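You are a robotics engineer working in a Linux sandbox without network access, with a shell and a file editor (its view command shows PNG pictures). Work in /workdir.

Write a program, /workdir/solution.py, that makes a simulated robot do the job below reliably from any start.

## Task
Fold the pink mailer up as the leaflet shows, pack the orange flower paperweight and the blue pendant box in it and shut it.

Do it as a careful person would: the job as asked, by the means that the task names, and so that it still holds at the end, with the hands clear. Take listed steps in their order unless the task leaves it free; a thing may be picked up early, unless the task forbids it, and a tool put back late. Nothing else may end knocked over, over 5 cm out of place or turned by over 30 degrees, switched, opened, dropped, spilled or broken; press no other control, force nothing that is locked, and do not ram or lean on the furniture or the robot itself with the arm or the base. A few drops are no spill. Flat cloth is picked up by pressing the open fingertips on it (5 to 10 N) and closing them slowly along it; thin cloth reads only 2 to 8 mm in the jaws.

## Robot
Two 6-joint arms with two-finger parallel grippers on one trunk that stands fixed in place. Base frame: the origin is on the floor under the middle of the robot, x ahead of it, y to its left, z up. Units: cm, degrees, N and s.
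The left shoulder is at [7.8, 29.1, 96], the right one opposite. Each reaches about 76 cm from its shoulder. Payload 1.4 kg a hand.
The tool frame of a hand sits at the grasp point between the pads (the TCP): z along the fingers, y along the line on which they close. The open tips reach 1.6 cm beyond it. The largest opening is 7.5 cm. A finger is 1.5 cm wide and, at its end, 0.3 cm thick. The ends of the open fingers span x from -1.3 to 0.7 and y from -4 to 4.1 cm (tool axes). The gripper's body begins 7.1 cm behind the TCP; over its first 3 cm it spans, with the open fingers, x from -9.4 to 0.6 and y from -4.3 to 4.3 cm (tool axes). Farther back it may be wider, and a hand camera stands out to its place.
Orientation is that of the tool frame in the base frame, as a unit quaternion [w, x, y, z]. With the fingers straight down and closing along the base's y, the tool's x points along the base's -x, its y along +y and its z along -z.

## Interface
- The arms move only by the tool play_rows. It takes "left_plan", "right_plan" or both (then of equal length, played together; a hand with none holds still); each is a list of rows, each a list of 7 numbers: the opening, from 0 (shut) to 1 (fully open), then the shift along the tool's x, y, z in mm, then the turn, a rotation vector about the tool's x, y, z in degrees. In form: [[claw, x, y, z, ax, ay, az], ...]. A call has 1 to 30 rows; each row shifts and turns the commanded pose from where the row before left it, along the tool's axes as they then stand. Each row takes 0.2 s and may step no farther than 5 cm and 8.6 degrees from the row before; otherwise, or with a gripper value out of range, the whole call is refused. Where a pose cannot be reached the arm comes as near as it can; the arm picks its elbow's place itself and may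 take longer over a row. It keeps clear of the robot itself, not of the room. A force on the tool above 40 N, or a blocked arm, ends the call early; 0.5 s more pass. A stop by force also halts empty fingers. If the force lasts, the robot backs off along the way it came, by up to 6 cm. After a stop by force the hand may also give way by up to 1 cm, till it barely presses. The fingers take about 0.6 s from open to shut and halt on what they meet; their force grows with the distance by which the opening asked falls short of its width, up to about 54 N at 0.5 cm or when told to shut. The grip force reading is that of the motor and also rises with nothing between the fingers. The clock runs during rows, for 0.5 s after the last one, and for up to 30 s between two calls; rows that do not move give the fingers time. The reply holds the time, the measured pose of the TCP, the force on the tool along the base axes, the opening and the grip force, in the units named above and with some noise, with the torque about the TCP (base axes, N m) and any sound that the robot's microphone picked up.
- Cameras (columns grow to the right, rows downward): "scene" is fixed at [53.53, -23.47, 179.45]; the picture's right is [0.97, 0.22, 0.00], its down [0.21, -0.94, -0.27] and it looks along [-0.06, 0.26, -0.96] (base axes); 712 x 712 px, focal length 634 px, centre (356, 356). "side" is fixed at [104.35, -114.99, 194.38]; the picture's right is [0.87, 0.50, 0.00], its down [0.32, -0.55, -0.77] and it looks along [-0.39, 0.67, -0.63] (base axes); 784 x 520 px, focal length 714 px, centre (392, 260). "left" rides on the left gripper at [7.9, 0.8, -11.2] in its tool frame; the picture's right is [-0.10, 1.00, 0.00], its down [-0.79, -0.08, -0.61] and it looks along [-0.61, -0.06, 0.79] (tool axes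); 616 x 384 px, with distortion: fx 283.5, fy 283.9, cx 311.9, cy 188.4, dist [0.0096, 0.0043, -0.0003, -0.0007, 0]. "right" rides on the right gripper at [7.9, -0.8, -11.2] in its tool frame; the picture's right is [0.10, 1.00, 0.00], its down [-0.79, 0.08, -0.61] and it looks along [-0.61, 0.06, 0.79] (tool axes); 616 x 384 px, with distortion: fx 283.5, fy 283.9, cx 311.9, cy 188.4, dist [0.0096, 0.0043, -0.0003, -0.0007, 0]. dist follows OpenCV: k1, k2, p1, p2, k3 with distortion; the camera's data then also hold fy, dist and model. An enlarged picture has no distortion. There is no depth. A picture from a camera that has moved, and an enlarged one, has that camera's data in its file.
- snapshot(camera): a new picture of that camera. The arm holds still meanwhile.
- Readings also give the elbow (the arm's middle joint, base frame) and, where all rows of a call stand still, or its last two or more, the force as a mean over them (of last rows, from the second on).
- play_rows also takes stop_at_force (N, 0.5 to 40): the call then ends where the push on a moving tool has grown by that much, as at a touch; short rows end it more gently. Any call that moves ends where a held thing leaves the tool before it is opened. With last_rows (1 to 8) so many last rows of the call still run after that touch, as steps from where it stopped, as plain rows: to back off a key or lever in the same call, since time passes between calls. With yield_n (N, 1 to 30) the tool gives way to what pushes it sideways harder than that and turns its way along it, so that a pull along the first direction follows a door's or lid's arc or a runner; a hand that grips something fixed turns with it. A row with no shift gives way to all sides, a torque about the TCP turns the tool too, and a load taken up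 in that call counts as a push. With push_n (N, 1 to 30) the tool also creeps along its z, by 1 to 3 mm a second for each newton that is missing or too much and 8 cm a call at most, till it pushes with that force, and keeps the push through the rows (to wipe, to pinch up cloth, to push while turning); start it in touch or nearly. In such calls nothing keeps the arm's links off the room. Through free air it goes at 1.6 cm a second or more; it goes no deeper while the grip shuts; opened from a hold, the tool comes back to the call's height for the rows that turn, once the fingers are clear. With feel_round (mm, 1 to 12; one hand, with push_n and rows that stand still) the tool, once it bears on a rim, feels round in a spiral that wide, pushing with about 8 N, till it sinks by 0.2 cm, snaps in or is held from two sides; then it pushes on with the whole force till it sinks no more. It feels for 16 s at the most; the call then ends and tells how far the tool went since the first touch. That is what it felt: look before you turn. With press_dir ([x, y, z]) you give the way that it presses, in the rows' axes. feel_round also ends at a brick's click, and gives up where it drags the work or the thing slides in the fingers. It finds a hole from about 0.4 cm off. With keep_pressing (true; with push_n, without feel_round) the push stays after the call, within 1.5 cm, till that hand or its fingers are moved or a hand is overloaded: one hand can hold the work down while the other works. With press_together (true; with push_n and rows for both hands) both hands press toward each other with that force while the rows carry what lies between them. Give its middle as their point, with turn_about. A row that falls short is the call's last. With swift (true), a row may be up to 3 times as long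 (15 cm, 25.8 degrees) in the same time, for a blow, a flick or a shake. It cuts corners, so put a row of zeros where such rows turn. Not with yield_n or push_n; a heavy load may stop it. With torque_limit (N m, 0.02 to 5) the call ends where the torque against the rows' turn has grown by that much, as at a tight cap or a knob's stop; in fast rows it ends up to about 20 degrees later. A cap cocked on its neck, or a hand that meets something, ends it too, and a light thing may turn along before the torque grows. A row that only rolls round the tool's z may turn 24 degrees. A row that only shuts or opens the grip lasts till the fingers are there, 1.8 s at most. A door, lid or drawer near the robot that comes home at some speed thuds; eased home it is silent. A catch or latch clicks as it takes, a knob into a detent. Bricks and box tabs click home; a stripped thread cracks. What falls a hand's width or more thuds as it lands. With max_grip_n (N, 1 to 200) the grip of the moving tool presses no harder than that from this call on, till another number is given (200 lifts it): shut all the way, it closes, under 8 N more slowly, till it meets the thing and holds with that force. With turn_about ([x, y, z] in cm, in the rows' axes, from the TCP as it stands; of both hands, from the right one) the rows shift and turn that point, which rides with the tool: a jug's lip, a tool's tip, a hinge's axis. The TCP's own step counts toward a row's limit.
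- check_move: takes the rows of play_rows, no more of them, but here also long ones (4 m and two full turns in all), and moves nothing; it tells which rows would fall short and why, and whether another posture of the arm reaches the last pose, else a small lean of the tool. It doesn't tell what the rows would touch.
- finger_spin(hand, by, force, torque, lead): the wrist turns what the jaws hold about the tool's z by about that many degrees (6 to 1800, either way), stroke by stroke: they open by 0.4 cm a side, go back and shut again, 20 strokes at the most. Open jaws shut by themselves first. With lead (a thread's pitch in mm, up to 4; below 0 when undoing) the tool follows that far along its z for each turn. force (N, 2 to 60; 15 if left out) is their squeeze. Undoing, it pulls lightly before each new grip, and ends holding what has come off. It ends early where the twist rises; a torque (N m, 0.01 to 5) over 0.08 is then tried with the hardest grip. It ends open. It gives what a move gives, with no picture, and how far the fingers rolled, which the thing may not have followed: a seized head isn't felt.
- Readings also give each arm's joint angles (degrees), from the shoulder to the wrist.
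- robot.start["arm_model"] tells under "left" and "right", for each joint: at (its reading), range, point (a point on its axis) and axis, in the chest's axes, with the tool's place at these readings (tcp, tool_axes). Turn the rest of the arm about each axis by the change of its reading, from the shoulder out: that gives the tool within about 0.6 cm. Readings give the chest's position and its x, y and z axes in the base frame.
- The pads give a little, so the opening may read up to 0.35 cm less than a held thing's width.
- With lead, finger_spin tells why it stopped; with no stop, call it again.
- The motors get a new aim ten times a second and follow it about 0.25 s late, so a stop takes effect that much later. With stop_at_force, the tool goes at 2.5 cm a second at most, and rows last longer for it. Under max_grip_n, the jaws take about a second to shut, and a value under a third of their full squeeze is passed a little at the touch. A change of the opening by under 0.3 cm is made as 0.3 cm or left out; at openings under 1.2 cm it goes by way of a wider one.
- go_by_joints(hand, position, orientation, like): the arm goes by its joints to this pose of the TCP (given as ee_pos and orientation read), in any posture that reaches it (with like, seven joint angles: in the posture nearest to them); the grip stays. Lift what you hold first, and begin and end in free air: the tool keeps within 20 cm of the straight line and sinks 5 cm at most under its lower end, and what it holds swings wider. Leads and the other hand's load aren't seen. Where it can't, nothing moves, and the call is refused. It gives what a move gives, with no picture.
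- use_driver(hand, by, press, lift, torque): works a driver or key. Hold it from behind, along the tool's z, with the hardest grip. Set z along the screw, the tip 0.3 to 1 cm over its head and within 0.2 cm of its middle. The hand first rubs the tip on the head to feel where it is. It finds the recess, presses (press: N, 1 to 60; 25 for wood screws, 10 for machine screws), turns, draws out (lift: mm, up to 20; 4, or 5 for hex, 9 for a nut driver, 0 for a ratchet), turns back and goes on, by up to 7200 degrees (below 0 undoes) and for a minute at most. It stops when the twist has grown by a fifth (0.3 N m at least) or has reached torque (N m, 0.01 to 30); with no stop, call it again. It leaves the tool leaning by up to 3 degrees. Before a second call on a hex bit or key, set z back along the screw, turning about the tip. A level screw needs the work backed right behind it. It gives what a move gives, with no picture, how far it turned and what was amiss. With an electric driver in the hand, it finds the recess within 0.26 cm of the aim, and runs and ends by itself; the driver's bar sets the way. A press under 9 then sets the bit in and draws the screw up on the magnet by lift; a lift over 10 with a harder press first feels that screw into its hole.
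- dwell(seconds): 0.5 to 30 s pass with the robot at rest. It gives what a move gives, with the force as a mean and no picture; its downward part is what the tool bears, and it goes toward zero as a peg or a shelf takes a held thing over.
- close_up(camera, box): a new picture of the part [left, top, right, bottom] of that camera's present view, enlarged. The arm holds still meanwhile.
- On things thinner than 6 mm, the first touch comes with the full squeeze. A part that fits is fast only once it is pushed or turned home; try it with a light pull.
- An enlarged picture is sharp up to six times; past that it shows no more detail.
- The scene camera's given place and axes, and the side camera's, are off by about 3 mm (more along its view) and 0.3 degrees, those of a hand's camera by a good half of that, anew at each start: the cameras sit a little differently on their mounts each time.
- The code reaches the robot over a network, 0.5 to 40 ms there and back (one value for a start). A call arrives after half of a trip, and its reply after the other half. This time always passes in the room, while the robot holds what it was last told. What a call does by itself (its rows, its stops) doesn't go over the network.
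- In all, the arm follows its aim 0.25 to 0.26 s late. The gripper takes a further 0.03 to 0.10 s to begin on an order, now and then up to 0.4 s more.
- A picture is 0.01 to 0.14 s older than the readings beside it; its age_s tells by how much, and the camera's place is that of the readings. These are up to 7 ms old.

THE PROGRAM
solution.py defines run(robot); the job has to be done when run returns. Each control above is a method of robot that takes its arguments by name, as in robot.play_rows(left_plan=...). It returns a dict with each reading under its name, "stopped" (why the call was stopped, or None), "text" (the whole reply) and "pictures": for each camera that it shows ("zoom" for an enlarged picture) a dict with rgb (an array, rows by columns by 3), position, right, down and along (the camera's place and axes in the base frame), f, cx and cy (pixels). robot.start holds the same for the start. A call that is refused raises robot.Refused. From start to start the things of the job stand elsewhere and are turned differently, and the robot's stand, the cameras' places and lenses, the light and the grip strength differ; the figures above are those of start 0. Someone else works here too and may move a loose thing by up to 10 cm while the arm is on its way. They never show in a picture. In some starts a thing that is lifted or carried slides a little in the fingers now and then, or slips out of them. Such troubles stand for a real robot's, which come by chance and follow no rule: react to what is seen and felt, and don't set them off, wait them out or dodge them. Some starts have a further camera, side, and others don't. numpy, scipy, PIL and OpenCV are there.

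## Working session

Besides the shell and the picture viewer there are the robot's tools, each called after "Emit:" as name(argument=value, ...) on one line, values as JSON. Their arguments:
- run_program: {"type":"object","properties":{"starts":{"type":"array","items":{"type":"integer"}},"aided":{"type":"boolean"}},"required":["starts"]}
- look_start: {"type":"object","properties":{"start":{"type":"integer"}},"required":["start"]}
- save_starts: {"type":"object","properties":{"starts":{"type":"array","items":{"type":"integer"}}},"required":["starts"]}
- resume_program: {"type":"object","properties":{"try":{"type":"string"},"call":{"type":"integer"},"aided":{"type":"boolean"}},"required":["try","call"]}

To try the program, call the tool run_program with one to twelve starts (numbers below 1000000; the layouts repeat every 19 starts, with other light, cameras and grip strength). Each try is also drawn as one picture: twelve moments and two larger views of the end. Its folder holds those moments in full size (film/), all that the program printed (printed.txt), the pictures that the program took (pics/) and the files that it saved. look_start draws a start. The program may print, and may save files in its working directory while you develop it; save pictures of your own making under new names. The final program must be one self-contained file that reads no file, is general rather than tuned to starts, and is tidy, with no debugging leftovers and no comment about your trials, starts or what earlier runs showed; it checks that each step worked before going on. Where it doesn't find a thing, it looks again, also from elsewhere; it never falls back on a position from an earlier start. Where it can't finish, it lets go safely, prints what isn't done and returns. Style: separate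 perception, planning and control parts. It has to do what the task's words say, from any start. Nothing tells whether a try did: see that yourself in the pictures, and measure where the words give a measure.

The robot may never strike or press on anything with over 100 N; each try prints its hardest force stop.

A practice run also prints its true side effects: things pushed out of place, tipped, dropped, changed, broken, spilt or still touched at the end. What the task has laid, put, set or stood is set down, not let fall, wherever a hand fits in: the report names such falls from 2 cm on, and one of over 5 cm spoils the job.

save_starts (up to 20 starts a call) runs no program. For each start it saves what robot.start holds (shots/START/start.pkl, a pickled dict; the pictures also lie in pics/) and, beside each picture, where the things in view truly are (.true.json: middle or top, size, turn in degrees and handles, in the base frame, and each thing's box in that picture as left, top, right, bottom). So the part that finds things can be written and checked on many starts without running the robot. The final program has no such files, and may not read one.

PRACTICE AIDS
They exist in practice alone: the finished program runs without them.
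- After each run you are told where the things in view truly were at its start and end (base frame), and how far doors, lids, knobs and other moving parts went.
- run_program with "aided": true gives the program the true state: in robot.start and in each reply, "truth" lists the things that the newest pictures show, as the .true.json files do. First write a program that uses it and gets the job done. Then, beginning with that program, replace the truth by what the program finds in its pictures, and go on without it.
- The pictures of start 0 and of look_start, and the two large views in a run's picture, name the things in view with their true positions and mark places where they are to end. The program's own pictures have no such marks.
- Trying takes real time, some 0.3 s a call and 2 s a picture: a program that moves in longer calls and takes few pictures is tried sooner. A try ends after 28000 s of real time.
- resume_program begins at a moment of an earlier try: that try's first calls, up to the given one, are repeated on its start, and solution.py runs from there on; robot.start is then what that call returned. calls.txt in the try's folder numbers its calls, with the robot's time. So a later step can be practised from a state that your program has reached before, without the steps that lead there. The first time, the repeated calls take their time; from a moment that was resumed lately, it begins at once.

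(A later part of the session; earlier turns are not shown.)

```bash
cd /workdir && cat src/b_sight.py; cat tools/ajar.py tools/propk.py
```

```text
# ============================================================================ perception: pictures


class View:
    """A picture without distortion or colour cast, and the camera that took it."""

    def __init__(self, picture):
        self.eye = np.array(picture["position"], float)
        self.axes = np.array([picture["right"], picture["down"], picture["along"]], float).T
        self.f, self.centre, rgb = picture["f"], np.array([picture["cx"], picture["cy"]], float), picture["rgb"]
        if "dist" in picture:
            matrix = lambda fy: np.array([[self.f, 0, picture["cx"]], [0, fy, picture["cy"]], [0, 0, 1]])
            rgb = cv2.undistort(rgb, matrix(picture["fy"]), np.array(picture["dist"]), None, matrix(self.f))
        rgb = cv2.GaussianBlur(rgb.astype(np.float32), (0, 0), 0.7) + 1
        some = rgb[::4, ::4].reshape(-1, 3)
        greys = some[(some.min(1) > 0.8 * some.max(1)) & (some.max(1) > 0.6 * np.percentile(some.max(1), 90))]
        rgb /= np.median(greys, 0) if len(greys) > 100 else np.percentile(some, 90)
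        self.red, self.green, self.blue = np.moveaxis(rgb, -1, 0)
        self.bright, self.size = rgb.max(-1), np.array(rgb.shape[1::-1])
        self.vivid = 1 - rgb.min(-1) / self.bright
        warm, cool = 1 - self.green / self.red, (self.blue - self.green) / self.red
        self.pink = np.clip((warm + 1.2 * np.minimum(cool, 0) - 3 * np.maximum(cool - 0.17, 0) - 0.04) / 0.16, 0, 1)
        dark = opened((self.bright < 0.42) & (self.pink < 0.5) & (self.vivid < 0.25) | (self.bright < 0.12), 7)
        self.hidden = cv2.dilate(dark.astype(np.uint8), np.ones((5, 5))).astype(np.float32)

    def moved(self, pivot, shift, twist):
        """The same picture, with the camera turned about a point and shifted."""
        view = copy.copy(self)
        view.eye, view.axes = pivot + shift + twist @ (self.eye - pivot), twist @ self.axes
        return view

    def hide(self, centres, radii):
        """Marks what balls cover."""
        for pixel, depth, radius in zip(self.project(centres), self.depth(centres), radii):
            if depth > 10:
                cv2.circle(self.hidden, np.int32(pixel), int(radius * self.f / depth), 1, -1)

    def depth(self, points):
        return (points - self.eye) @ self.axes[:, 2]

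    def project(self, points):
        local = (points - self.eye) @ self.axes
        return self.centre + self.f * local[..., :2] / np.maximum(local[..., 2:], 0.1)

    def on_level(self, pixels, height):
        """The points at a height that are seen at these pixels."""
        flat = (np.asarray(pixels, float) - self.centre) / self.f
        rays = np.concatenate([flat, np.ones_like(flat[..., :1])], -1) @ self.axes.T
        return self.eye + rays * (height - self.eye[2]) / np.minimum(rays[..., 2:], -0.05)

    def read(self, layer, pixels, outside=0.0):
        """A layer's values at a table of pixels."""
        return cv2.remap(np.float32(layer), np.float32(pixels), None, cv2.INTER_LINEAR, borderValue=outside)


def opened(mask, width):
    disc = cv2.getStructuringElement(cv2.MORPH_ELLIPSE, (width, width))
    return cv2.morphologyEx(mask.astype(np.uint8), cv2.MORPH_OPEN, disc) > 0


def patches(mask, least=30):
    """The pixels of each connected patch of a mask, the largest first."""
    _, labels, stats, _ = cv2.connectedComponentsWithStats(mask.astype(np.uint8))
    return [np.argwhere(labels == k)[:, ::-1] for k in 1 + np.argsort(-stats[1:, 4])[:20] if stats[k, 4] >= least]


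# ============================================================================ perception: the mailer


def rim_samples():
    """Points along the rims of both faces of all panels: their panels, places on the blank, and directions.

    The slits between the ears and the side flaps are left out, because they look pink themselves.
    """
    samples, by_a_slit = [], lambda point: 5.2 < abs(point[1]) < 5.6 and 8.4 < abs(point[0]) < 13.3
    for k, (_, _, _, outline) in enumerate(PANELS.values()):
        for a, b in zip(outline, np.roll(outline, -1, 0)):
            count = max(1, round(np.linalg.norm(b - a) / 0.6))
            samples += [(k, a + (n + 0.5) / count * (b - a) + face * CARD / 2 * Z, unit(b - a)) for n in range(count) for face in (1, -1)]
    return [np.array(column) for column in zip(*(sample for sample in samples if not by_a_slit(sample[1])))]


def slab(name):
    """The planes that bound a panel, and which of them look pink: the faces and creases do, the cut edges don't."""
    hull = ConvexHull(PANELS[name][3][:, :2])
    outside = hull.points[hull.simplices].mean(1) + 0.1 * hull.equations[:, :2]
    creases = np.any([(outside @ sides[:, :2].T + sides[:, 2]).max(1) < 0 for sides in PANEL_SIDES.values()], 0)
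    return np.r_[np.insert(hull.equations, 2, 0, 1), [[0, 0, 1, -CARD / 2], [0, 0, -1, -CARD / 2]]], np.r_[creases, True, True]


RIM_PANELS, RIM_POINTS, RIM_WAYS = rim_samples()
SLABS = {name: slab(name) for name in PANELS}


def rim_points(mailer, which):
    origins, axes = (np.array(part)[RIM_PANELS[which]] for part in zip(*mailer.frames().values()))
    return origins + apply(axes, RIM_POINTS[which]), apply(axes, RIM_WAYS[which])


def cast_rays(mailer, eye, targets):
    """How far each ray from an eye through a target gets, and whether it ends on pink."""
    rays = unit(targets - eye)
    reach, pink = np.full(len(rays), np.inf), np.zeros(len(rays), bool)
    for name, (origin, axes) in mailer.frames().items():
        planes, coloured = SLABS[name]
        rate = rays @ axes @ planes[:, :3].T + 1e-12
        crossing = -((eye - origin) @ axes @ planes[:, :3].T + planes[:, 3]) / rate
        entries = np.where(rate < 0, crossing, 0)
        entry = entries.max(1)
        hit = (entry < np.where(rate > 0, crossing, np.inf).min(1)) & (entry < reach)
        reach[hit], pink[hit] = entry[hit], coloured[entries[hit].argmax(1)]
    return reach, pink


class Edges:
    """The borders of pink that a view should show of the mailer, each matched with one within reach in the picture."""

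    def __init__(self, mailer, view, reach, panels=PANELS):
        which = np.flatnonzero(np.isin(RIM_PANELS, [list(PANELS).index(name) for name in panels]))
        points, ways = rim_points(mailer, which)
        across, margin = unit(np.cross(ways, points - view.eye)), max(reach / 3, 0.07)
        (near, pink), (far, other) = (cast_rays(mailer, view.eye, points + s * margin * across) for s in (1, -1))
        shown = (pink != other) & (np.minimum(near, far) > np.linalg.norm(points - view.eye, axis=1) - 0.5 - 3 * margin)
        steps = np.linspace(-1, 1, 25) * (reach + 2 * margin)
        lines = view.project(points[:, None] + steps[:, None] * (np.where(pink, -1, 1)[:, None] * across)[:, None])
        shown &= (view.depth(points) > 4) & (view.read(view.hidden, lines, 1).max(1) < 0.5)
        profile, span = view.read(view.pink, lines)[shown], max(1, round(12 * margin / (reach + 2 * margin)))
        fall = profile[:, :-2 * span] - profile[:, 2 * span:]
        middles = steps[span:-span]
        peak = (fall - 0.2 * (middles / reach) ** 2).argmax(1)
        self.strength = fall[np.arange(len(fall)), peak]
        weights = np.maximum(fall - 0.4 * self.strength[:, None], 1e-6) * (np.abs(middles - middles[peak, None]) < 1.5 * margin)
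        self.offsets = weights @ middles / weights.sum(1)
        pixels_per_cm = (lines[shown, 13] - lines[shown, 11]) / (steps[13] - steps[11])
        self.found = lines[shown, 12] + self.offsets[:, None] * pixels_per_cm
        normals = unit(view.project(points + 0.05 * ways) - view.project(points))[shown, ::-1] * [1, -1]
        self.gauge = normals * view.depth(points[shown])[:, None] / view.f
        self.which, self.reach = which[shown], reach
        self.cells = np.round(lines[shown, 12] * view.depth(mailer.origin) / view.f / 0.7) @ [1, 1000]

    def misses(self, mailer, view):
        """How far the matched borders lie from those of a mailer, in cm."""
        return ((view.project(rim_points(mailer, self.which)[0]) - self.found) * self.gauge).sum(1)

    @property
    def matches(self):
        return np.clip(self.strength / 0.5, 0, 1) * np.exp(-((self.offsets / self.reach) ** 2))

    @property
    def support(self):
        """The borders that the picture bears out, less those that it doesn't; those that coincide in it count once."""
        _, cell, counts = np.unique(self.cells, return_inverse=True, return_counts=True)
        return ((self.matches - 0.4) / counts[cell]).sum()


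def adjust(model, spreads, reaches, start=None):
    """The values for which a model, which gives pairs of mailer and view, fits the pictures; spreads say how far from zero they are likely."""
    x, spreads = np.zeros(len(spreads)) if start is None else start.copy(), np.array(spreads, float)
    for reach in reaches:
        edges = [Edges(mailer, view, reach) for mailer, view in model(x)]
        misses = lambda x: np.concatenate([e.misses(*pair) for e, pair in zip(edges, model(x))])
        miss, trust = misses(x), np.concatenate([np.clip(e.strength / 0.4 - 0.5, 0, 1) for e in edges])
        slopes = np.array([(misses(x + 0.01 * step) - miss) / 0.01 for step in np.diag(spreads)]).T
        scale, change = max(reach / 4, 0.06), np.zeros(len(x))
        for wide in (3, 2, 1, 1, 1):
            weights = trust / ((wide * scale) ** 2 + (miss + slopes @ change) ** 2) / 4
            change = -np.linalg.solve(slopes.T * weights @ slopes + np.eye(len(x)), slopes.T * weights @ miss + x / spreads)
        x += change * spreads
    return x


def search_mailer(view, mailer, turns):
    """The place, anywhere in a view, at which the mailer's shape covers the pink best."""
    cell, count = 0.4, 170
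    pink = view.pink - 0.4 * (1 - view.pink) * (1 - view.hidden)
    reach = np.linspace(-1, 1, 2 * count + 1) * count * cell
    seen = view.read(pink, view.project(mailer.origin + reach[:, None, None] * Y + reach[:, None] * X))
    options = []
    for angle in turns:
        turned, shape = Mailer(mailer.origin, mailer.yaw + angle, mailer.folds), np.zeros((count + 1, count + 1), np.float32)
        for name, (origin, axes) in turned.frames().items():
            shadow = view.on_level(view.project(origin + PANELS[name][3] @ axes.T), TABLE) - mailer.origin
            cv2.fillPoly(shape, [np.int32(8 * (shadow[:, :2] / cell + count / 2))], 1, shift=3)
        shape -= 0.5 * (cv2.dilate(shape, np.ones((5, 5))) - shape)
        _, score, _, corner = cv2.minMaxLoc(cv2.matchTemplate(seen, shape, cv2.TM_CCORR))
        options.append((score, angle, corner))
    _, angle, corner = max(options)
    return Mailer(mailer.origin[:2] + (np.array(corner) - count / 2) * cell, mailer.yaw + angle, mailer.folds)


def carried_by(panel):
    """A panel and all that hang on it."""
    return [panel] + [name for child, (parent, *_) in PANELS.items() if parent == panel for name in carried_by(child)]


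def nudged(mailer, x):
    """A mailer with its place, its turn and, as far as they are given, its folds changed."""
    changes = np.r_[0, x[3:], np.zeros(len(PANELS))]
    return Mailer(mailer.origin[:2] + x[:2], mailer.yaw + x[2], {name: fold + change for (name, fold), change in zip(mailer.folds.items(), changes)})


def panned(view, twist):
    return view.moved(view.eye, 0, rot_exp(twist))


def aimed(view, mailer, spread, reaches):
    """A view with its camera so turned that it shows the mailer in its place."""
    return panned(view, adjust(lambda x: [(mailer, panned(view, x))], [spread] * 3, reaches))


def fit_place(view, mailer):
    return nudged(mailer, adjust(lambda x: [(nudged(mailer, x), view)], [1, 1, 3], (1.2, 0.7, 0.45, 0.3)))


def cover(view, mailer):
    """By how many square cm the pink outweighs the rest within the mailer's outline; on its base, anything may lie."""
    shape = np.zeros(view.pink.shape, np.uint8)
    for name, (origin, axes) in mailer.frames().items():
        corners = origin + PANELS[name][3] @ axes.T
        cv2.fillPoly(shape, [np.int32(8 * view.project(corners))], 2 if name == "base" else 1, shift=3)
    votes = np.where(shape == 2, 1, 2 * view.pink - 1)[(shape > 0) & (view.hidden < 0.5)]
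    return votes.sum() * (view.depth(mailer.origin) / view.f) ** 2


def fold_options(mailer, panel):
    """The folds that a panel may have, each with those that may go with it."""
    lowest = 0 if PANELS[panel][0] == "base" else -52 if "ear" in panel or panel == "lid" else -12
    for angle in np.arange(lowest, 121, 2 if panel in ("back wall", "lid") else 4):
        yield {panel: angle}
        if panel == "lid" and 60 < angle < 88:
            yield {panel: angle, "tuck flap": np.interp(angle, [60, 68, 91], [107, 102, 88])}
        if "outer wall" in panel and angle < 70:
            yield from (dict(zip(carried_by(panel), (angle, *folds))) for folds in ((0, 25), (55, 36)))


def search_fold(views, mailer, panel):
    """The mailer with a panel so folded that it, and what hangs on it, matches the views best."""

    def likeness(state):
        support = sum(Edges(state, view, 0.25, PANELS if panel == "lid" else carried_by(panel)).support + 0.6 * cover(view, state) for view in views)
        return support - sum(abs(state.folds[name] - mailer.folds[name]) for name in PANELS) / 30

    return max((mailer.folded(folds) for folds in fold_options(mailer, panel)), key=likeness)


def is_covered(view, mailer, panel):
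    points = rim_points(mailer, RIM_PANELS == list(PANELS).index(panel))[0]
    return view.read(view.hidden, view.project(points[None]), 1).mean() > 0.5


def ill_fitting(views, mailer):
    """The panels whose borders aren't where the views should show them."""
    edges = [Edges(mailer, view, 0.3) for view in views]
    matches, panels = np.concatenate([e.matches for e in edges]), np.concatenate([RIM_PANELS[e.which] for e in edges])
    return [name for k, name in enumerate(PANELS) if k and (panels == k).sum() > 8 and matches[panels == k].mean() < 0.3]


def fit_mailer(above, others, mailer, doubtful=()):
    """The mailer as views show it, from a guess that may be far out at the folds of the doubtful panels."""
    mailer = fit_place(above, mailer)
    others = [aimed(view, mailer, 0.5, (0.8, 0.5, 0.3)) for view in others]
    for panel in doubtful:
        mailer = search_fold((above, *others), mailer, panel)
    spreads = [0.5, 0.5, 2] + [6 if name in doubtful else 2.5 for name in PANELS][1:]

    def model(x):
        state, twists = nudged(mailer, x[:len(spreads)]), x[len(spreads):].reshape(-1, 3)
        return [(state, above)] + [(state, panned(view, twist)) for view, twist in zip(others, twists)]

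    fitted = model(adjust(model, spreads + [0.3] * 3 * len(others), (0.6, 0.45, 0.3, 0.2, 0.2)))
    mailer, views = fitted[0][0], [view for _, view in fitted]
    more = [panel for panel in ill_fitting(views, mailer) if panel not in doubtful]
    return fit_mailer(above, views[1:], mailer, [panel for panel in PANELS if panel in (*doubtful, *more)]) if more else mailer


def agreement(view, mailer, reach=0.3):
    """The share of the mailer's borders that a view shows in their places, and their number."""
    matches = Edges(mailer, view, reach).matches
    return matches.sum() / (len(matches) + 5), len(matches)
"""tests the lid's angle by brightness edges on logged looks"""
from relook import *
def lid_scores(views,mailer,angles=np.arange(66,95.),W=7.7,V=20.5,reach=0.15):
    share=np.linspace(0.1,0.9,25)[:,None]
    corners=np.array([(-W,LID_V),(-W,V),(W,V),(W,LID_V)])
    spots=np.concatenate([a+share*(b-a) for a,b in zip(corners,corners[1:])]); inward=np.repeat([(1,0),(0,-1),(-1,0)],25,0)
    out=[]
    for view in views:
        row=[]
        for a in angles:
            o,A=mailer.folded({LID:a}).frames()[LID]
            P=o+np.insert(spots+np.array([reach,-reach])[:,None,None]*inward,2,-CARD/2,-1)@A.T
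            px=view.project(P); b=view.read(view.bright,px); seen=view.read(view.hidden,px,1)[0]<0.5
            row.append((np.clip(1-b[1]/np.maximum(b[0],1e-3),-0.3,0.3)*seen).reshape(3,-1).mean(1))
        out.append(row)
    return angles,np.array(out)
def cases():
    for run in sorted(glob.glob('/workdir/runs/10[346]_start*')+glob.glob('/workdir/runs/097_start*')+glob.glob('/workdir/runs/094_start*')):
        run=os.path.basename(run)
        for mk in marks(run)[-4:]:
            try: t=marked(run,mk)
            except Exception: continue
            if t.folds[LID]>60:
                try: yield run,mk,t,look_views(run,mk)
                except Exception as e: print(run,mk,'skip',repr(e)[:50])
if __name__=='__main__':
    data=[]
    for run,mk,t,(job,views,files) in cases():
        m=job.mailer; views=[views[0]]+[aimed(v,m,0.5,(0.8,0.5,0.3)) for v in views[1:]]
        data.append((run,mk,t.folds[LID],m,views))
        a,S=lid_scores(views,m); tot=S.sum((0,2))
        print(run,mk,'true %.0f seen %.0f'%(t.folds[LID],m.folds[LID]),'->',a[tot.argmax()],'%.2f'%tot.max(),[a[s.sum(1).argmax()] for s in S],'at90 %.2f'%tot[a>=89].max())
"""propk.py RUN...: back wall's angle in the slip views of side steps"""
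import sys; sys.path.insert(0,'/workdir/tools')
from relook import *
from log import records
def fitK(v,m):
    best=max((m.folded({BACK:a}) for a in range(70,101,2)),key=lambda s:Edges(s,v,.3,carried_by(BACK)).support)
    st=lambda x:nudged(best,x[:3]).folded({BACK:best.folds[BACK]+x[3]})
    return st(adjust(lambda x:[(st(x),v)],[.5,.5,1.5,3],(.7,.45,.3)))
for run in sys.argv[1:]:
    R={r['n']:r for r in records(run)}; P=pictures(run); M=marks(run); out={}
    for k in sorted(P):
        a,b=R.get(k-1),R.get(k+1)
        if a and b and 'fold_side' in a['chain'] and 'fold_side' in b['chain'] and 'approach' not in a['chain']:
            mk=max(m for m in M if m<k); job=load(run,mk); m=job.mailer
            if m.folds['right outer wall']>80: continue
            for h,x in a['arms'].items(): job.hands.arms[h].aim=Pose(x['tip'],x['R'],x['gap'])
            v=view(job,'scene',P[k]); n=len(out.setdefault(mk,[]))
            fl=[{}, dict(zip(side_flap('right'),(10,9,33))), dict(zip(side_flap('right'),CREASED))][min(n,2)]
            s=m.folded({BACK:85,**fl}); s=fitK(v,fit_place(v,s)); h=a['arms']['left']
            if n==0: R0=h['R']; K0=marked(run,mk).folds[BACK]
            out[mk].append('K%.0f(%.2f) hand%+.0f d%s'%(s.folds[BACK],agreement(v,s)[0],rot_log(h['R']@R0.T)@m.way(1,0),','.join('%.1f'%x for x in (*((s.origin-m.origin)@m.axes)[:2],s.yaw-m.yaw))))
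    for mk,o in out.items(): print(run,mk,'K0 %.0f/%.0f L %.0f'%(load(run,mk).mailer.folds[BACK],marked(run,mk).folds[BACK],load(run,mk).mailer.folds[LID]),' | '.join(o))
```

```bash
cd /workdir && cat src/e_move.py; cat src/c_plan.py
```

```text
# ============================================================================ planning: looking, moving the mailer, packing

HAND_CAMERA, HAND_SIGHT = np.array([7.9, 0, -11.2]) - TIP, np.array([-0.38, 0, 0.92])  # the sight line passes above the fingers
PRESS_SPOTS = {"base": (0, 0), LID: (0, 15.5), FRONT: (0, -7.7), "left outer wall": (-11.5, 0), "right outer wall": (11.5, 0),
               "left inner wall": (-17, 0), "right inner wall": (17, 0)}
SEATS = {BOX: (-2.9, 0.3), WEIGHT: (3.3, 0.3)}
DRAG_PRESS = 8
CARRYING = 7.2  # the height of a carried thing's foot


def plan_viewpoint(scene, hand, target, distance):
    """A pose from which a hand's camera looks steeply down on a point."""
    place = lambda R: target - R @ (HAND_CAMERA + distance * HAND_SIGHT)
    liking = lambda R: (angle_between(R @ HAND_SIGHT, -Z) / 6) ** 2
    return plan_alone(scene, hand, [Station(place, liking, FULL_GAP)])


def plan_tour(scene, hand, count=7):
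    """Poses, as unlike each other as can be, from which a hand's camera sees the flat blank."""
    R = ATTITUDES[angle_between(ATTITUDES @ HAND_SIGHT, -Z) < 48]
    tips = scene.mailer.at(0, 3) + np.random.default_rng(0).uniform(-5, 5, (len(R), 3)) * [1, 1, 0] - R @ (HAND_CAMERA + 28 * HAND_SIGHT)
    q, spare = inverse(hand, tips, R)
    room = scene.clearance(arm_balls(hand, q, FULL_GAP), other=RESTING[OTHER[hand]])
    q = q[(spare > 9) & (room > 2.5) & (tips[:, 2] > TABLE + 8)]
    postures = [REST]
    while len(postures) <= min(count, len(q)):
        postures.append(q[np.linalg.norm(q[:, None] - postures, axis=-1).min(1).argmax()])
    return [Pose(*forward(hand, posture), FULL_GAP) for posture in sorted(postures[1:], key=lambda posture: -posture[5])]


def stride(a, b):
    """How far the mailer's parts go between two places."""
    return np.linalg.norm((np.asarray(a) - b) * [1, 1, 0.3], axis=-1)


def plan_leg(scene, goal, longest):
    """Places that lead the mailer part of the way to a goal, round the other things."""
    start = scene.mailer.place
    goal = np.r_[goal[:2], start[2] + wrap(goal[2] - start[2])]
    via, chance = (start + goal) / 2, np.random.default_rng(0)
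    for spread in ([6, 7, 18], [2, 2, 8]):
        vias = via + np.r_[[[0, 0, 0]], chance.normal(0, spread, (160, 3))]
        paths = np.r_[np.linspace(start, vias, 7)[:-1], np.linspace(vias, goal, 7)]
        room = scene.room_for(paths)
        need = np.minimum(np.minimum(room[0] + 0.4 * stride(paths, start), room[-1] + 0.4 * stride(paths, goal)), 2)
        gone = np.cumsum(np.r_[np.zeros((1, len(vias))), stride(paths[1:], paths[:-1])], 0)
        best = (gone[-1] + 6 * np.maximum(need - room, 0).sum(0) - 30 * np.minimum(room.min(0), 0) + np.maximum(30 - paths[6, :, 0], 0)).argmin()
        via = vias[best]
    length = gone[-1, best] / np.ceil(gone[-1, best] / longest)
    return np.array([np.interp(np.linspace(0, length, 5), gone[:, best], values) for values in paths[:, best].T]).T


def plan_drag(scene, places):
    """Both hands press on parts of the mailer that lie flat, well apart, and slide it through places."""
    states, courses = [scene.mailer.put(place) for place in places], {hand: [] for hand in SIDE}
    for panel, spot in PRESS_SPOTS.items():
        points = np.array([state.at(*spot, CARD) for state in states])
        if scene.table.distance(points).max() < -2 and scene.mailer.on(panel, *spot)[2] < TABLE + 1.3:
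            stations = [Station(on_face(points[0], Z, 2.5), upright(35), touching=tuple(PANELS))]
            stations += [Station(on_face(point, Z), upright(70), 0, state, tuple(PANELS), steady=3).straining(-DRAG_PRESS * Z) for point, state in zip(points, states)]
            for hand in SIDE:
                course = Course(scene, hand, stations, keep=200)
                courses[hand].append((course.best(None, REST), course, np.array(spot)))
    pairs = []
    for (left_cost, left_poses, left_balls), _, left_spot in courses["left"]:
        for (right_cost, *_), course, right_spot in courses["right"]:
            span = np.linalg.norm(left_spot - right_spot)
            if span > 14 and (states[2].at(*left_spot) - states[2].at(*right_spot))[1] > 0:
                pairs.append((left_cost + 200 / span, right_cost, left_poses, left_balls, course))
    plans = [Plan(np.inf, "left", [])]
    for cost, right_cost, poses, balls, course in sorted(pairs, key=lambda pair: pair[0] + pair[1]):
        if cost + right_cost < cheapest(plans).cost:
            right_cost, right_poses, _ = course.best(balls, REST)
            plans.append(Plan(cost + right_cost, "left", poses, hold_poses=right_poses))
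    return cheapest(plans)


def plan_shift(scene, places):
    """One hand takes the mailer through places by its front wall."""
    mailer, plans = scene.mailer, []
    for u in (-3, 3):
        hold = pinching(mailer, FRONT, [(u, -8.3)], [])[0]
        stations = hold.stations + [Station(state.on(FRONT, u, -8.3), whichever, CARD, state, (FRONT,), steady=30, turned=turn(Z, state.yaw - mailer.yaw))
                                    for state in map(mailer.put, places[1:])]
        plans += [plan_alone(scene, hand, stations, hold.attitudes) for hand in SIDE]
    return cheapest(plans)


def plan_pull_out(scene):
    """One hand stops the leaflet, whose stand rests on the blank, while the other slides the blank from under it."""
    mailer, leaflet = scene.mailer, scene.things["leaflet"]
    rim, (along, inward, up) = rim_points(mailer, slice(None))[0], leaflet.axes.T
    foot, away = leaflet.centre - leaflet.axes @ (leaflet.half * [0, 1, 1]), -np.cross(Z, along)
    caught = rim[leaflet.distance(rim + Z).argmin()]
    ways = turn(Z, np.arange(-45, 46, 15)) @ away
    places = mailer.place + (max((foot - caught) @ away, 0) + 4) * ways / (ways @ away)[:, None]
    end = places[(np.minimum(scene.without("leaflet").room_for(places), 1.5) + 2 * ways @ away).argmax()]
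    holds = []
    for beside, height in ((0, 4), (0, 9), (6, 6), (-6, 6)):
        point = foot + along * np.clip((caught - foot) @ along + beside, -19, 19) + height * up
        holds.append(Hold([Station(on_face(point, -inward, gap), whichever, touching=("leaflet",), steady=30) for gap in (3, 0.1)], press=0))
    states, plans = [mailer.put(place) for place in np.linspace(mailer.place, end, 3)], []
    for (rank, spot), hand in product(enumerate([(0, 0), (6, 0), (-6, 0), (11.5, 0), (-11.5, 0)]), SIDE):
        stations = [Station(on_face(state.at(*spot, CARD), Z, height), upright(60), PRESS_GAP, state, tuple(PANELS), -press * Z, 30)
                    for state, height, press in [(mailer, 2.5, 0)] + [(state, 0, 2 * DRAG_PRESS) for state in states]]
        plans.append(plan_with_help(scene, hand, stations, holds, LEVEL_JAWS))
        plans[-1].cost, plans[-1].end = plans[-1].cost + 3 * rank, end
        if plans[-1].cost < EASY:
            break
    return cheapest(plans)


def plan_move(scene, goal):
    """The next leg of the mailer's way to a place: by its front wall if that stands and can be reached, else by pressing on it."""
    plans = []
    for longest in (16, 8, 4):
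        places = plan_leg(scene, goal, longest)
        for planner in (plan_shift, plan_drag) if scene.mailer.folds[FRONT] > 60 else (plan_drag,):
            plans.append(planner(scene, places))
            plans[-1].end = places[-1]
            if plans[-1].cost < FAIR:
                return plans[-1]
    return cheapest(plans)


LEANS = np.arange(-60, 61, 4)
BESIDE_FINGERS = ("board", "base", BOX, WEIGHT, *(name for name in PANELS if name.startswith(("left", "right")) and "wing" not in name))


def grasp_options(scene, hand, foot, yaws, gap, short, tips=(0,)):
    """For each lean of the hand, the cheapest way to hold a thing that stands at a place: costs, attitudes and fingertips.

    The jaws close along one of the yaws, so far short of the thing's middle; tips are angles by which it may be out of level.
    """
    tips = np.array(tips, float)[:, None]
    R = turn(Z, yaws) @ turn(X, LEANS[:, None, None] + tips) @ with_jaws(X, -Z)[0]
    points = foot + 0.7 * R[..., 2] - short * unit(R[..., 2] * [1, 1, 0]) + (1.1 + short / 6 + 3 * sin(np.abs(tips)))[..., None] * Z
    cost = (tips / 5) ** 2
    for place in (points, points + (TABLE + CARRYING - foot[2]) * Z):
        q, spare = inverse(hand, place, R)
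        room = scene.clearance(arm_balls(hand, q, gap), None, BESIDE_FINGERS, RESTING[OTHER[hand]])
        cost = cost + tightness((spare - 7) / 5) + tightness(room) + crowding(scene, place, R, gap)
    best = np.arange(len(LEANS)), *np.unravel_index(cost.reshape(len(LEANS), -1).argmin(1), cost.shape[1:])
    return cost[best], R[best], points[best]


def crowding(scene, points, R, gap):
    """The cost of fingers that come down close to an item that they aren't meant for, or just as they did when they missed."""
    fingers = points[..., None, :] + (BOTH_FINGERS[:, :3] + np.sign(BOTH_FINGERS[:, 1:2]) * gap / 2 * Y) @ transpose(R)
    rooms = [(scene.things[name].distance(fingers) - BOTH_FINGERS[:, 3]).min(-1) for name in SEATS if name in scene.things]
    alike = [(np.linalg.norm(points - pose.tip, axis=-1) < 1.5) & ((R * pose.R).sum((-2, -1)) > 2.9) for pose in scene.misses]
    return sum(beyond(-room, -0.9, 0.4) + 20 * (room < 0) for room in rooms) + 20 * sum(alike)


def plan_carry(scene, item, foot, yaws, askew=0):
    """A hand takes an item, with its jaws askew by an angle, and sets it down at a place, turned to one of some yaws."""
    others = scene.without(item.name)
    width = 2 * (item.outline @ [cos(askew), sin(askew)]).max() if askew % 90 == 0 else 2 * item.outline[:, 0].max() / cos(askew) + 0.7
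    both_ways = lambda yaws: np.r_[yaws, np.add(yaws, 180)] + askew
    own, plans = range(0, 180, 20) if item.name == WEIGHT else [item.yaw], []
    for hand, short in product(SIDE, (0, 2.4) if item.name == BOX and askew == 0 else (0,)):
        up = grasp_options(others, hand, item.foot, both_ways(own), FULL_GAP, short)
        down = grasp_options(others, hand, foot, both_ways(yaws), width + 1, short, (0, -7, 7, -14, 14))
        cost = up[0] + down[0] + (LEANS / 25) ** 2 + 5 * short
        take, put = (Pose(points[cost.argmin()], R[cost.argmin()], FULL_GAP) for _, R, points in (up, down))
        raised = lambda pose, place: pose.but((TABLE + CARRYING - place[2]) * Z)
        plans.append(Plan(cost.min(), hand, [raised(take, item.foot), take, raised(put, foot), put]))
    plan = cheapest(plans)
    corners = (item.corners() - plan.poses[1].tip) @ plan.poses[1].R
    plan.item, plan.foot, plan.others = item, foot, others
    plan.is_held = lambda gap: 2 * item.outline[:, 0].max() - 0.9 < gap < width + 0.9
    plan.cargo = np.linspace(corners, np.roll(corners, 2, 0), 5).reshape(-1, 3)
    return plan


def plan_packing(scene, item):
    return plan_carry(scene, item, scene.mailer.at(*SEATS[item.name], CARD), [scene.mailer.yaw])


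def plan_parking(scene, item):
    """Sets an item down on the table where it is easy to take."""
    spots = np.array([(x, y, TABLE) for x in range(30, 53, 3) for y in range(-42, 43, 3)])
    room = np.min([block.distance(spots + Z) for block in scene.things.values()] + [*scene.mailer.distances(spots + Z).values()], 0)
    cost = beyond(-room, -12, 1.5) + beyond(scene.table.distance(spots), -7, 0.5) + np.abs(spots[:, 0] - 43) / 3 + np.linalg.norm(spots - item.foot, axis=1) / 4
    spot = spots[cost.argmin()]
    facing = np.degrees(np.arctan2(spot[1] - np.copysign(30, spot[1]), spot[0])) - 90
    plans = []
    for askew, doubt in ((0, 0), (12, 5), (-12, 5), (24, 15), (-24, 15), (90, 30))[:6 if item.name == BOX else 1]:
        plans.append(plan_carry(scene, item, spot, facing + np.array([-30, 0, 30]), askew))
        plans[-1].cost += doubt
    plan = cheapest(plans)
    turned = plan.poses[3].R @ plan.poses[1].R.T @ item.axes
    parked = Thing(item.name, spot, np.degrees(np.arctan2(turned[1, 0], turned[0, 0])))
    plan.cost = max(plan.cost, plan_packing(scene, parked).cost) + 15
    return plan


# ============================================================================ planning

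REST = np.array([-9, -12, 102, 78, 72, -66.0])  # an arm that is out of the way, with its camera on the work
NO_LOAD = np.zeros(6)
FLEX = 0.06  # cm by which a hand sinks, unread, for each newton with which its fingertips press down
EASY, FAIR, RISKY = 35, 60, 120  # costs of plans; from 46 on, some margin is used up


class Stuck(Exception):
    """A step can't be planned or didn't work."""


class Moved(Stuck):
    """A thing isn't where it was seen."""


def hand_attitudes():
    leans = [np.eye(3)]
    for tilt in range(8, 73, 8):
        count = 4 * max(2, round(tilt / 8 + 0.6))
        leans += [turn(np.array([cos(a), sin(a), 0]), tilt) for a in np.arange(count) * 360 / count]
    return np.array([lean @ turn(Z, roll) @ FINGERS_DOWN for lean in leans for roll in range(0, 360, 30)])


ATTITUDES = hand_attitudes()


def tip_reach(R, way, gap=0.0):
    """How far the fingertips' ends stand out from their middle along a way."""
    along = np.abs(way @ R)
    return 0.55 * along[..., 0] + (0.22 + gap / 2) * along[..., 1]


class Scene:
    """What the arms have to keep clear of."""

    def __init__(self, mailer, things, table=None):
        self.mailer, self.things, self.table = mailer, things, table
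        self.misreadings = {hand: Misreading(hand) for hand in SIDE}
        self.misses = []  # the poses in which the jaws have missed an item

    def having(self, mailer):
        scene = copy.copy(self)
        scene.mailer = mailer
        return scene

    def without(self, name):
        scene = copy.copy(self)
        scene.things = {other: block for other, block in self.things.items() if other != name}
        return scene

    def distance(self, points):
        """How far points are from the table, the mailer and the things."""
        things = [block.distance(points) for block in self.things.values()]
        return np.min([points[..., 2] - TABLE, *self.mailer.distances(points).values(), *things], 0)

    def room_for(self, places):
        """How far the mailer, at places (x, y, yaw), would be from the things, and its base from the table's edge."""
        mailer, places = self.mailer, np.asarray(places, float)
        if 30 < mailer.folds["back wall"] < 48:  # the sloping lid gives way upward
            mailer = mailer.folded({"back wall": 48})
        origins, axes = np.insert(places[..., None, :2], 2, TABLE, -1), transpose(turn(Z, places[..., 2]))
        rim = origins + (rim_points(mailer, slice(None, None, 7))[0] - mailer.origin) @ mailer.axes @ axes
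        base = origins + PANELS["base"][3] @ axes
        outside = [block for block in self.things.values() if np.linalg.norm(block.centre - mailer.origin) > WALL_U]
        return np.min([-self.table.distance(base).max(-1)] + [BEAM.distance(rim).min(-1)] + [block.room_beside(rim).min(-1) for block in outside], 0)

    def clearance(self, balls, mailer=None, touching=(), other=None):
        """Spare room of arm postures, in cm beyond what is needed."""
        room, near_tip = trunk_clearance(balls)[..., None], np.minimum(0.12 * FROM_TIP, 1)
        for name, block in self.things.items():
            gaps = block.distance(balls) - RADII - near_tip
            room = np.minimum(room, np.where(FROM_TIP < 8, 9, gaps) if name in touching else gaps)
        gaps = balls[..., 2] - TABLE
        for name, distance in (mailer or self.mailer).distances(balls).items():
            gaps = np.minimum(gaps, np.where(FROM_TIP < 7, 9, distance) if name in touching else distance)
        gaps = (gaps - RADII) / np.maximum(near_tip, 0.3) - 0.6
        room = np.minimum(room, np.where(FROM_TIP < (2 if touching else 0), 9, gaps)).min(-1)
        return room if other is None else np.minimum(room, arm_clearance(balls, other))


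def trunk_clearance(balls):
    shoulders = np.where(np.arange(len(RADII)) < len(UPPER_BALLS) + len(FORE_BALLS), np.inf, LEFT_SHOULDER.distance(np.abs(balls)))
    return (np.min([BEAM.distance(balls), MAST.distance(balls), shoulders], 0) - RADII)[..., 2:].min(-1) - 2


def arm_clearance(balls, other):
    """Spare room between postures of one arm and one or more of the other."""
    other = other.reshape(-1, 3)
    other = np.c_[other, np.resize(RADII, len(other))]
    other = np.float32(other[np.unique(np.round(other / 0.6), axis=0, return_index=True)[1]])
    near, far = np.float32(balls - other[0, :3]).reshape(-1, 3), other[:, :3] - other[0, :3]
    near, far = np.c_[near, (near**2).sum(1), np.ones_like(near[:, 0])], np.c_[-2 * far, np.ones_like(far[:, 0]), (far**2).sum(1)]
    gaps = [(np.sqrt(np.abs(near[first:first + 256] @ far.T)) - other[:, 3]).min(1) for first in range(0, len(near), 256)]
    return (np.concatenate(gaps).reshape(balls.shape[:-1]) - RADII).min(-1) - 1.3


def tightness(room):
    return np.where(room < 0, 40 - 20 * room, 0) + 1.5 * np.maximum(2 - room, 0) ** 2


class Station:
    """A place that the fingertips have to pass, with what is asked of the hand there.

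    place and liking are functions of the hand's attitudes; liking is a cost, about 1 for a fair one.
    load is the push that is planned there, strain the hardest that it may come to.
    """

    def __init__(self, place, liking, gap=0.0, mailer=None, touching=(), load=NO_LOAD, steady=1.0, turned=np.eye(3), attitudes=None):
        self.place = place if callable(place) else lambda R: np.broadcast_to(place, R.shape[:-1])
        self.liking, self.gap, self.mailer, self.touching, self.steady = liking, gap, mailer, touching, steady
        self.load, self.turned, self.attitudes = np.r_[load, 0, 0, 0][:6], turned, attitudes
        self.strain, self.alone = self.load, False  # alone: passed only while the other arm rests

    def straining(self, more):
        station = copy.copy(self)
        station.strain = self.strain + np.r_[more, 0, 0, 0][:6]
        return station


class Course:
    """The attitudes in which one hand can pass a row of stations.

    A soft arm pushes by being sent beyond where it is, so that posture needs room as well as the true one.
    """

    def __init__(self, scene, hand, stations, attitudes=None, keep=360):
        self.hand, self.stations, self.options = hand, stations, []
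        usual = scene.mailer.axes @ ATTITUDES if attitudes is None else attitudes
        for station in stations:
            attitudes = usual if station.attitudes is None else station.attitudes
            R = station.turned @ attitudes
            tips = station.place(R)
            q, spare = inverse(hand, tips, R)
            cost = station.liking(R) + tightness((spare - 7) / 5)
            best = np.argsort(cost)[:keep]
            best = best[cost[best] <= max(35, cost.min())]
            sent = scene.misreadings[hand].reading(tips[best], R[best])
            sent += give(hand, sent, station.strain)
            balls = arm_balls(hand, np.stack([q[best], sent], 1), station.gap)
            flexed = balls[:, 0] + FLEX * min(station.strain[2], 0) * (FROM_TIP > 8)[:, None] * Z
            room = np.minimum(scene.clearance(flexed, station.mailer, station.touching), trunk_clearance(balls[:, 1]) + 0.5)
            cost = cost[best] + tightness(np.minimum(room, (to_limits(sent) - 3) / 2))
            self.options.append((cost, q[best], tips[best], attitudes[best], balls if station.strain.any() else balls[:, :1]))

    def best(self, other=None, start=None):
        """(cost, poses, spheres) of the best way through, past the other arm's spheres; its worst station counts most."""
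        total, trail, before, costs = None, [], None, []
        for station, (cost, q, _, R, balls) in zip(self.stations, self.options):
            if other is not None and not station.alone:
                cost = cost + tightness(arm_clearance(balls, other).min(-1))
            costs.append(cost)
            if total is None:
                total = cost if start is None else cost + np.abs(q - start).max(1) / 120
            else:
                swing = np.degrees(np.arccos(np.clip((np.einsum("aij,bij->ab", R, before[1]) - 1) / 2, -1, 1)))
                jump = np.abs(q[:, None] - before[0]).max(-1)
                step = total + station.steady * (swing / 25 + (swing / 22) ** 2) + 50 * (jump > 70)
                trail.append(step.argmin(1))
                total = cost + step.min(1)
            before = q, R
        picks = [total.argmin()]
        for back in trail[::-1]:
            picks.insert(0, back[picks[0]])
        chosen = [[part[k] for part in option] for option, k in zip(self.options, picks)]
        poses = [Pose(c[2], s.turned @ c[3], s.gap, s.load) for c, s in zip(chosen, self.stations)]
        return max(cost[k] for cost, k in zip(costs, picks)) + 0.2 * total.min(), poses, np.array([c[4][[0, -1]] for c in chosen])


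class Pose:
    """An aim for one hand: fingertips, attitude, opening and the push (N, N cm) to exert."""

    def __init__(self, tip, R, gap, load=NO_LOAD):
        self.tip, self.R, self.gap, self.load = np.array(tip, float), R, gap, np.r_[load, 0, 0, 0][:6]

    def but(self, shift=0.0, gap=None, load=None):
        return Pose(self.tip + shift, self.R, self.gap if gap is None else gap, self.load if load is None else load)

    def turned(self, pivot, T):
        return Pose(pivot + T @ (self.tip - pivot), T @ self.R, self.gap, self.load)

    def distance(self, other):
        return np.linalg.norm(other.tip - self.tip) + np.linalg.norm(rot_log(self.R.T @ other.R)) / 15 + abs(other.gap - self.gap) / 2

    def toward(self, other, share):
        R = self.R @ rot_exp(share * rot_log(self.R.T @ other.R))
        return Pose(self.tip + share * (other.tip - self.tip), R, other.gap, self.load + share * (other.load - self.load))


def finely(poses, step):
    path = poses[:1]
    for a, b in zip(poses, poses[1:]):
        count = int(max(np.linalg.norm(b.tip - a.tip), np.linalg.norm(rot_log(a.R.T @ b.R)) / 25) / step) + 1
        path += [a.toward(b, (k + 1) / count) for k in range(count)]
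    return path


def plan_transit(scene, hand, start, goal, gap, other, cargo=None):
    """Joint angles that lead an arm, with any points that it carries, from one posture to another through free air."""

    def room(q):
        spare = scene.clearance(arm_balls(hand, q, gap), other=other)
        if cargo is None:
            return spare
        tips, R = forward(hand, q)
        return np.minimum(spare, scene.distance(tips[:, None] + cargo @ transpose(R)).min(-1) - 0.6)

    nodes = [start, goal, REST]
    for end in (start, goal):
        tip, R = forward(hand, end)
        home = unit((forward(hand, REST)[0] - tip) * [1, 1, 0])
        for shift in (4 * Z, 10 * Z, 18 * Z, -6 * R[:, 2], 6 * home + 3 * Z, 10 * home + 12 * Z, 5 * X + 6 * Z):
            nodes.append(inverse(hand, tip + shift, R)[0])
    chance = np.random.default_rng(0)
    mix = chance.dirichlet([1, 1, 0.7], 90) @ np.array(nodes[:3])
    nodes = np.r_[nodes, mix + chance.normal(0, [12, 14, 14, 18, 18, 25], mix.shape)]
    spare = room(nodes)
    usable = (spare > 1) & (nodes > JOINT_RANGE[:, 0] + 6).all(1) & (nodes < JOINT_RANGE[:, 1] - 6).all(1) & (nodes[:, 2] > 30)
    usable[:2] = True
    nodes, spare = nodes[usable], spare[usable]
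    length = (np.abs(nodes[:, None] - nodes) * [1.5, 1.5, 1.5, 1, 1, 0.8]).max(-1) + 8
    checked = set()
    for _ in range(250):
        route = shortest_route(length)
        if route is None:
            break
        for a, b in zip(route, route[1:]):
            if (a, b) not in checked:
                checked.add((a, b))
                share = np.linspace(0, 1, int(length[a, b] / 3) + 2)
                ramp = share * length[a, b] / 15
                need = np.minimum(np.minimum(spare[a] - 0.2 + ramp, spare[b] - 0.2 + ramp[::-1]), 1)
                if (room(nodes[a] + share[:, None] * (nodes[b] - nodes[a])) < need).any():
                    length[a, b] = length[b, a] = np.inf
                    break
        else:
            return nodes[route[1:]]
    raise Stuck(f"no free way for the {hand} arm")


def shortest_route(length):
    """The shortest way from node 0 to node 1 of a graph, or None."""
    total, back = length[0].copy(), np.zeros(len(length), int)
    for _ in range(5):
        step = total[:, None] + length
        better = step.min(0) < total
        back, total = np.where(better, step.argmin(0), back), np.minimum(total, step.min(0))
    route = [1]
    while route[0]:
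        route.insert(0, back[route[0]])
    return route if np.isfinite(total[1]) else None
```

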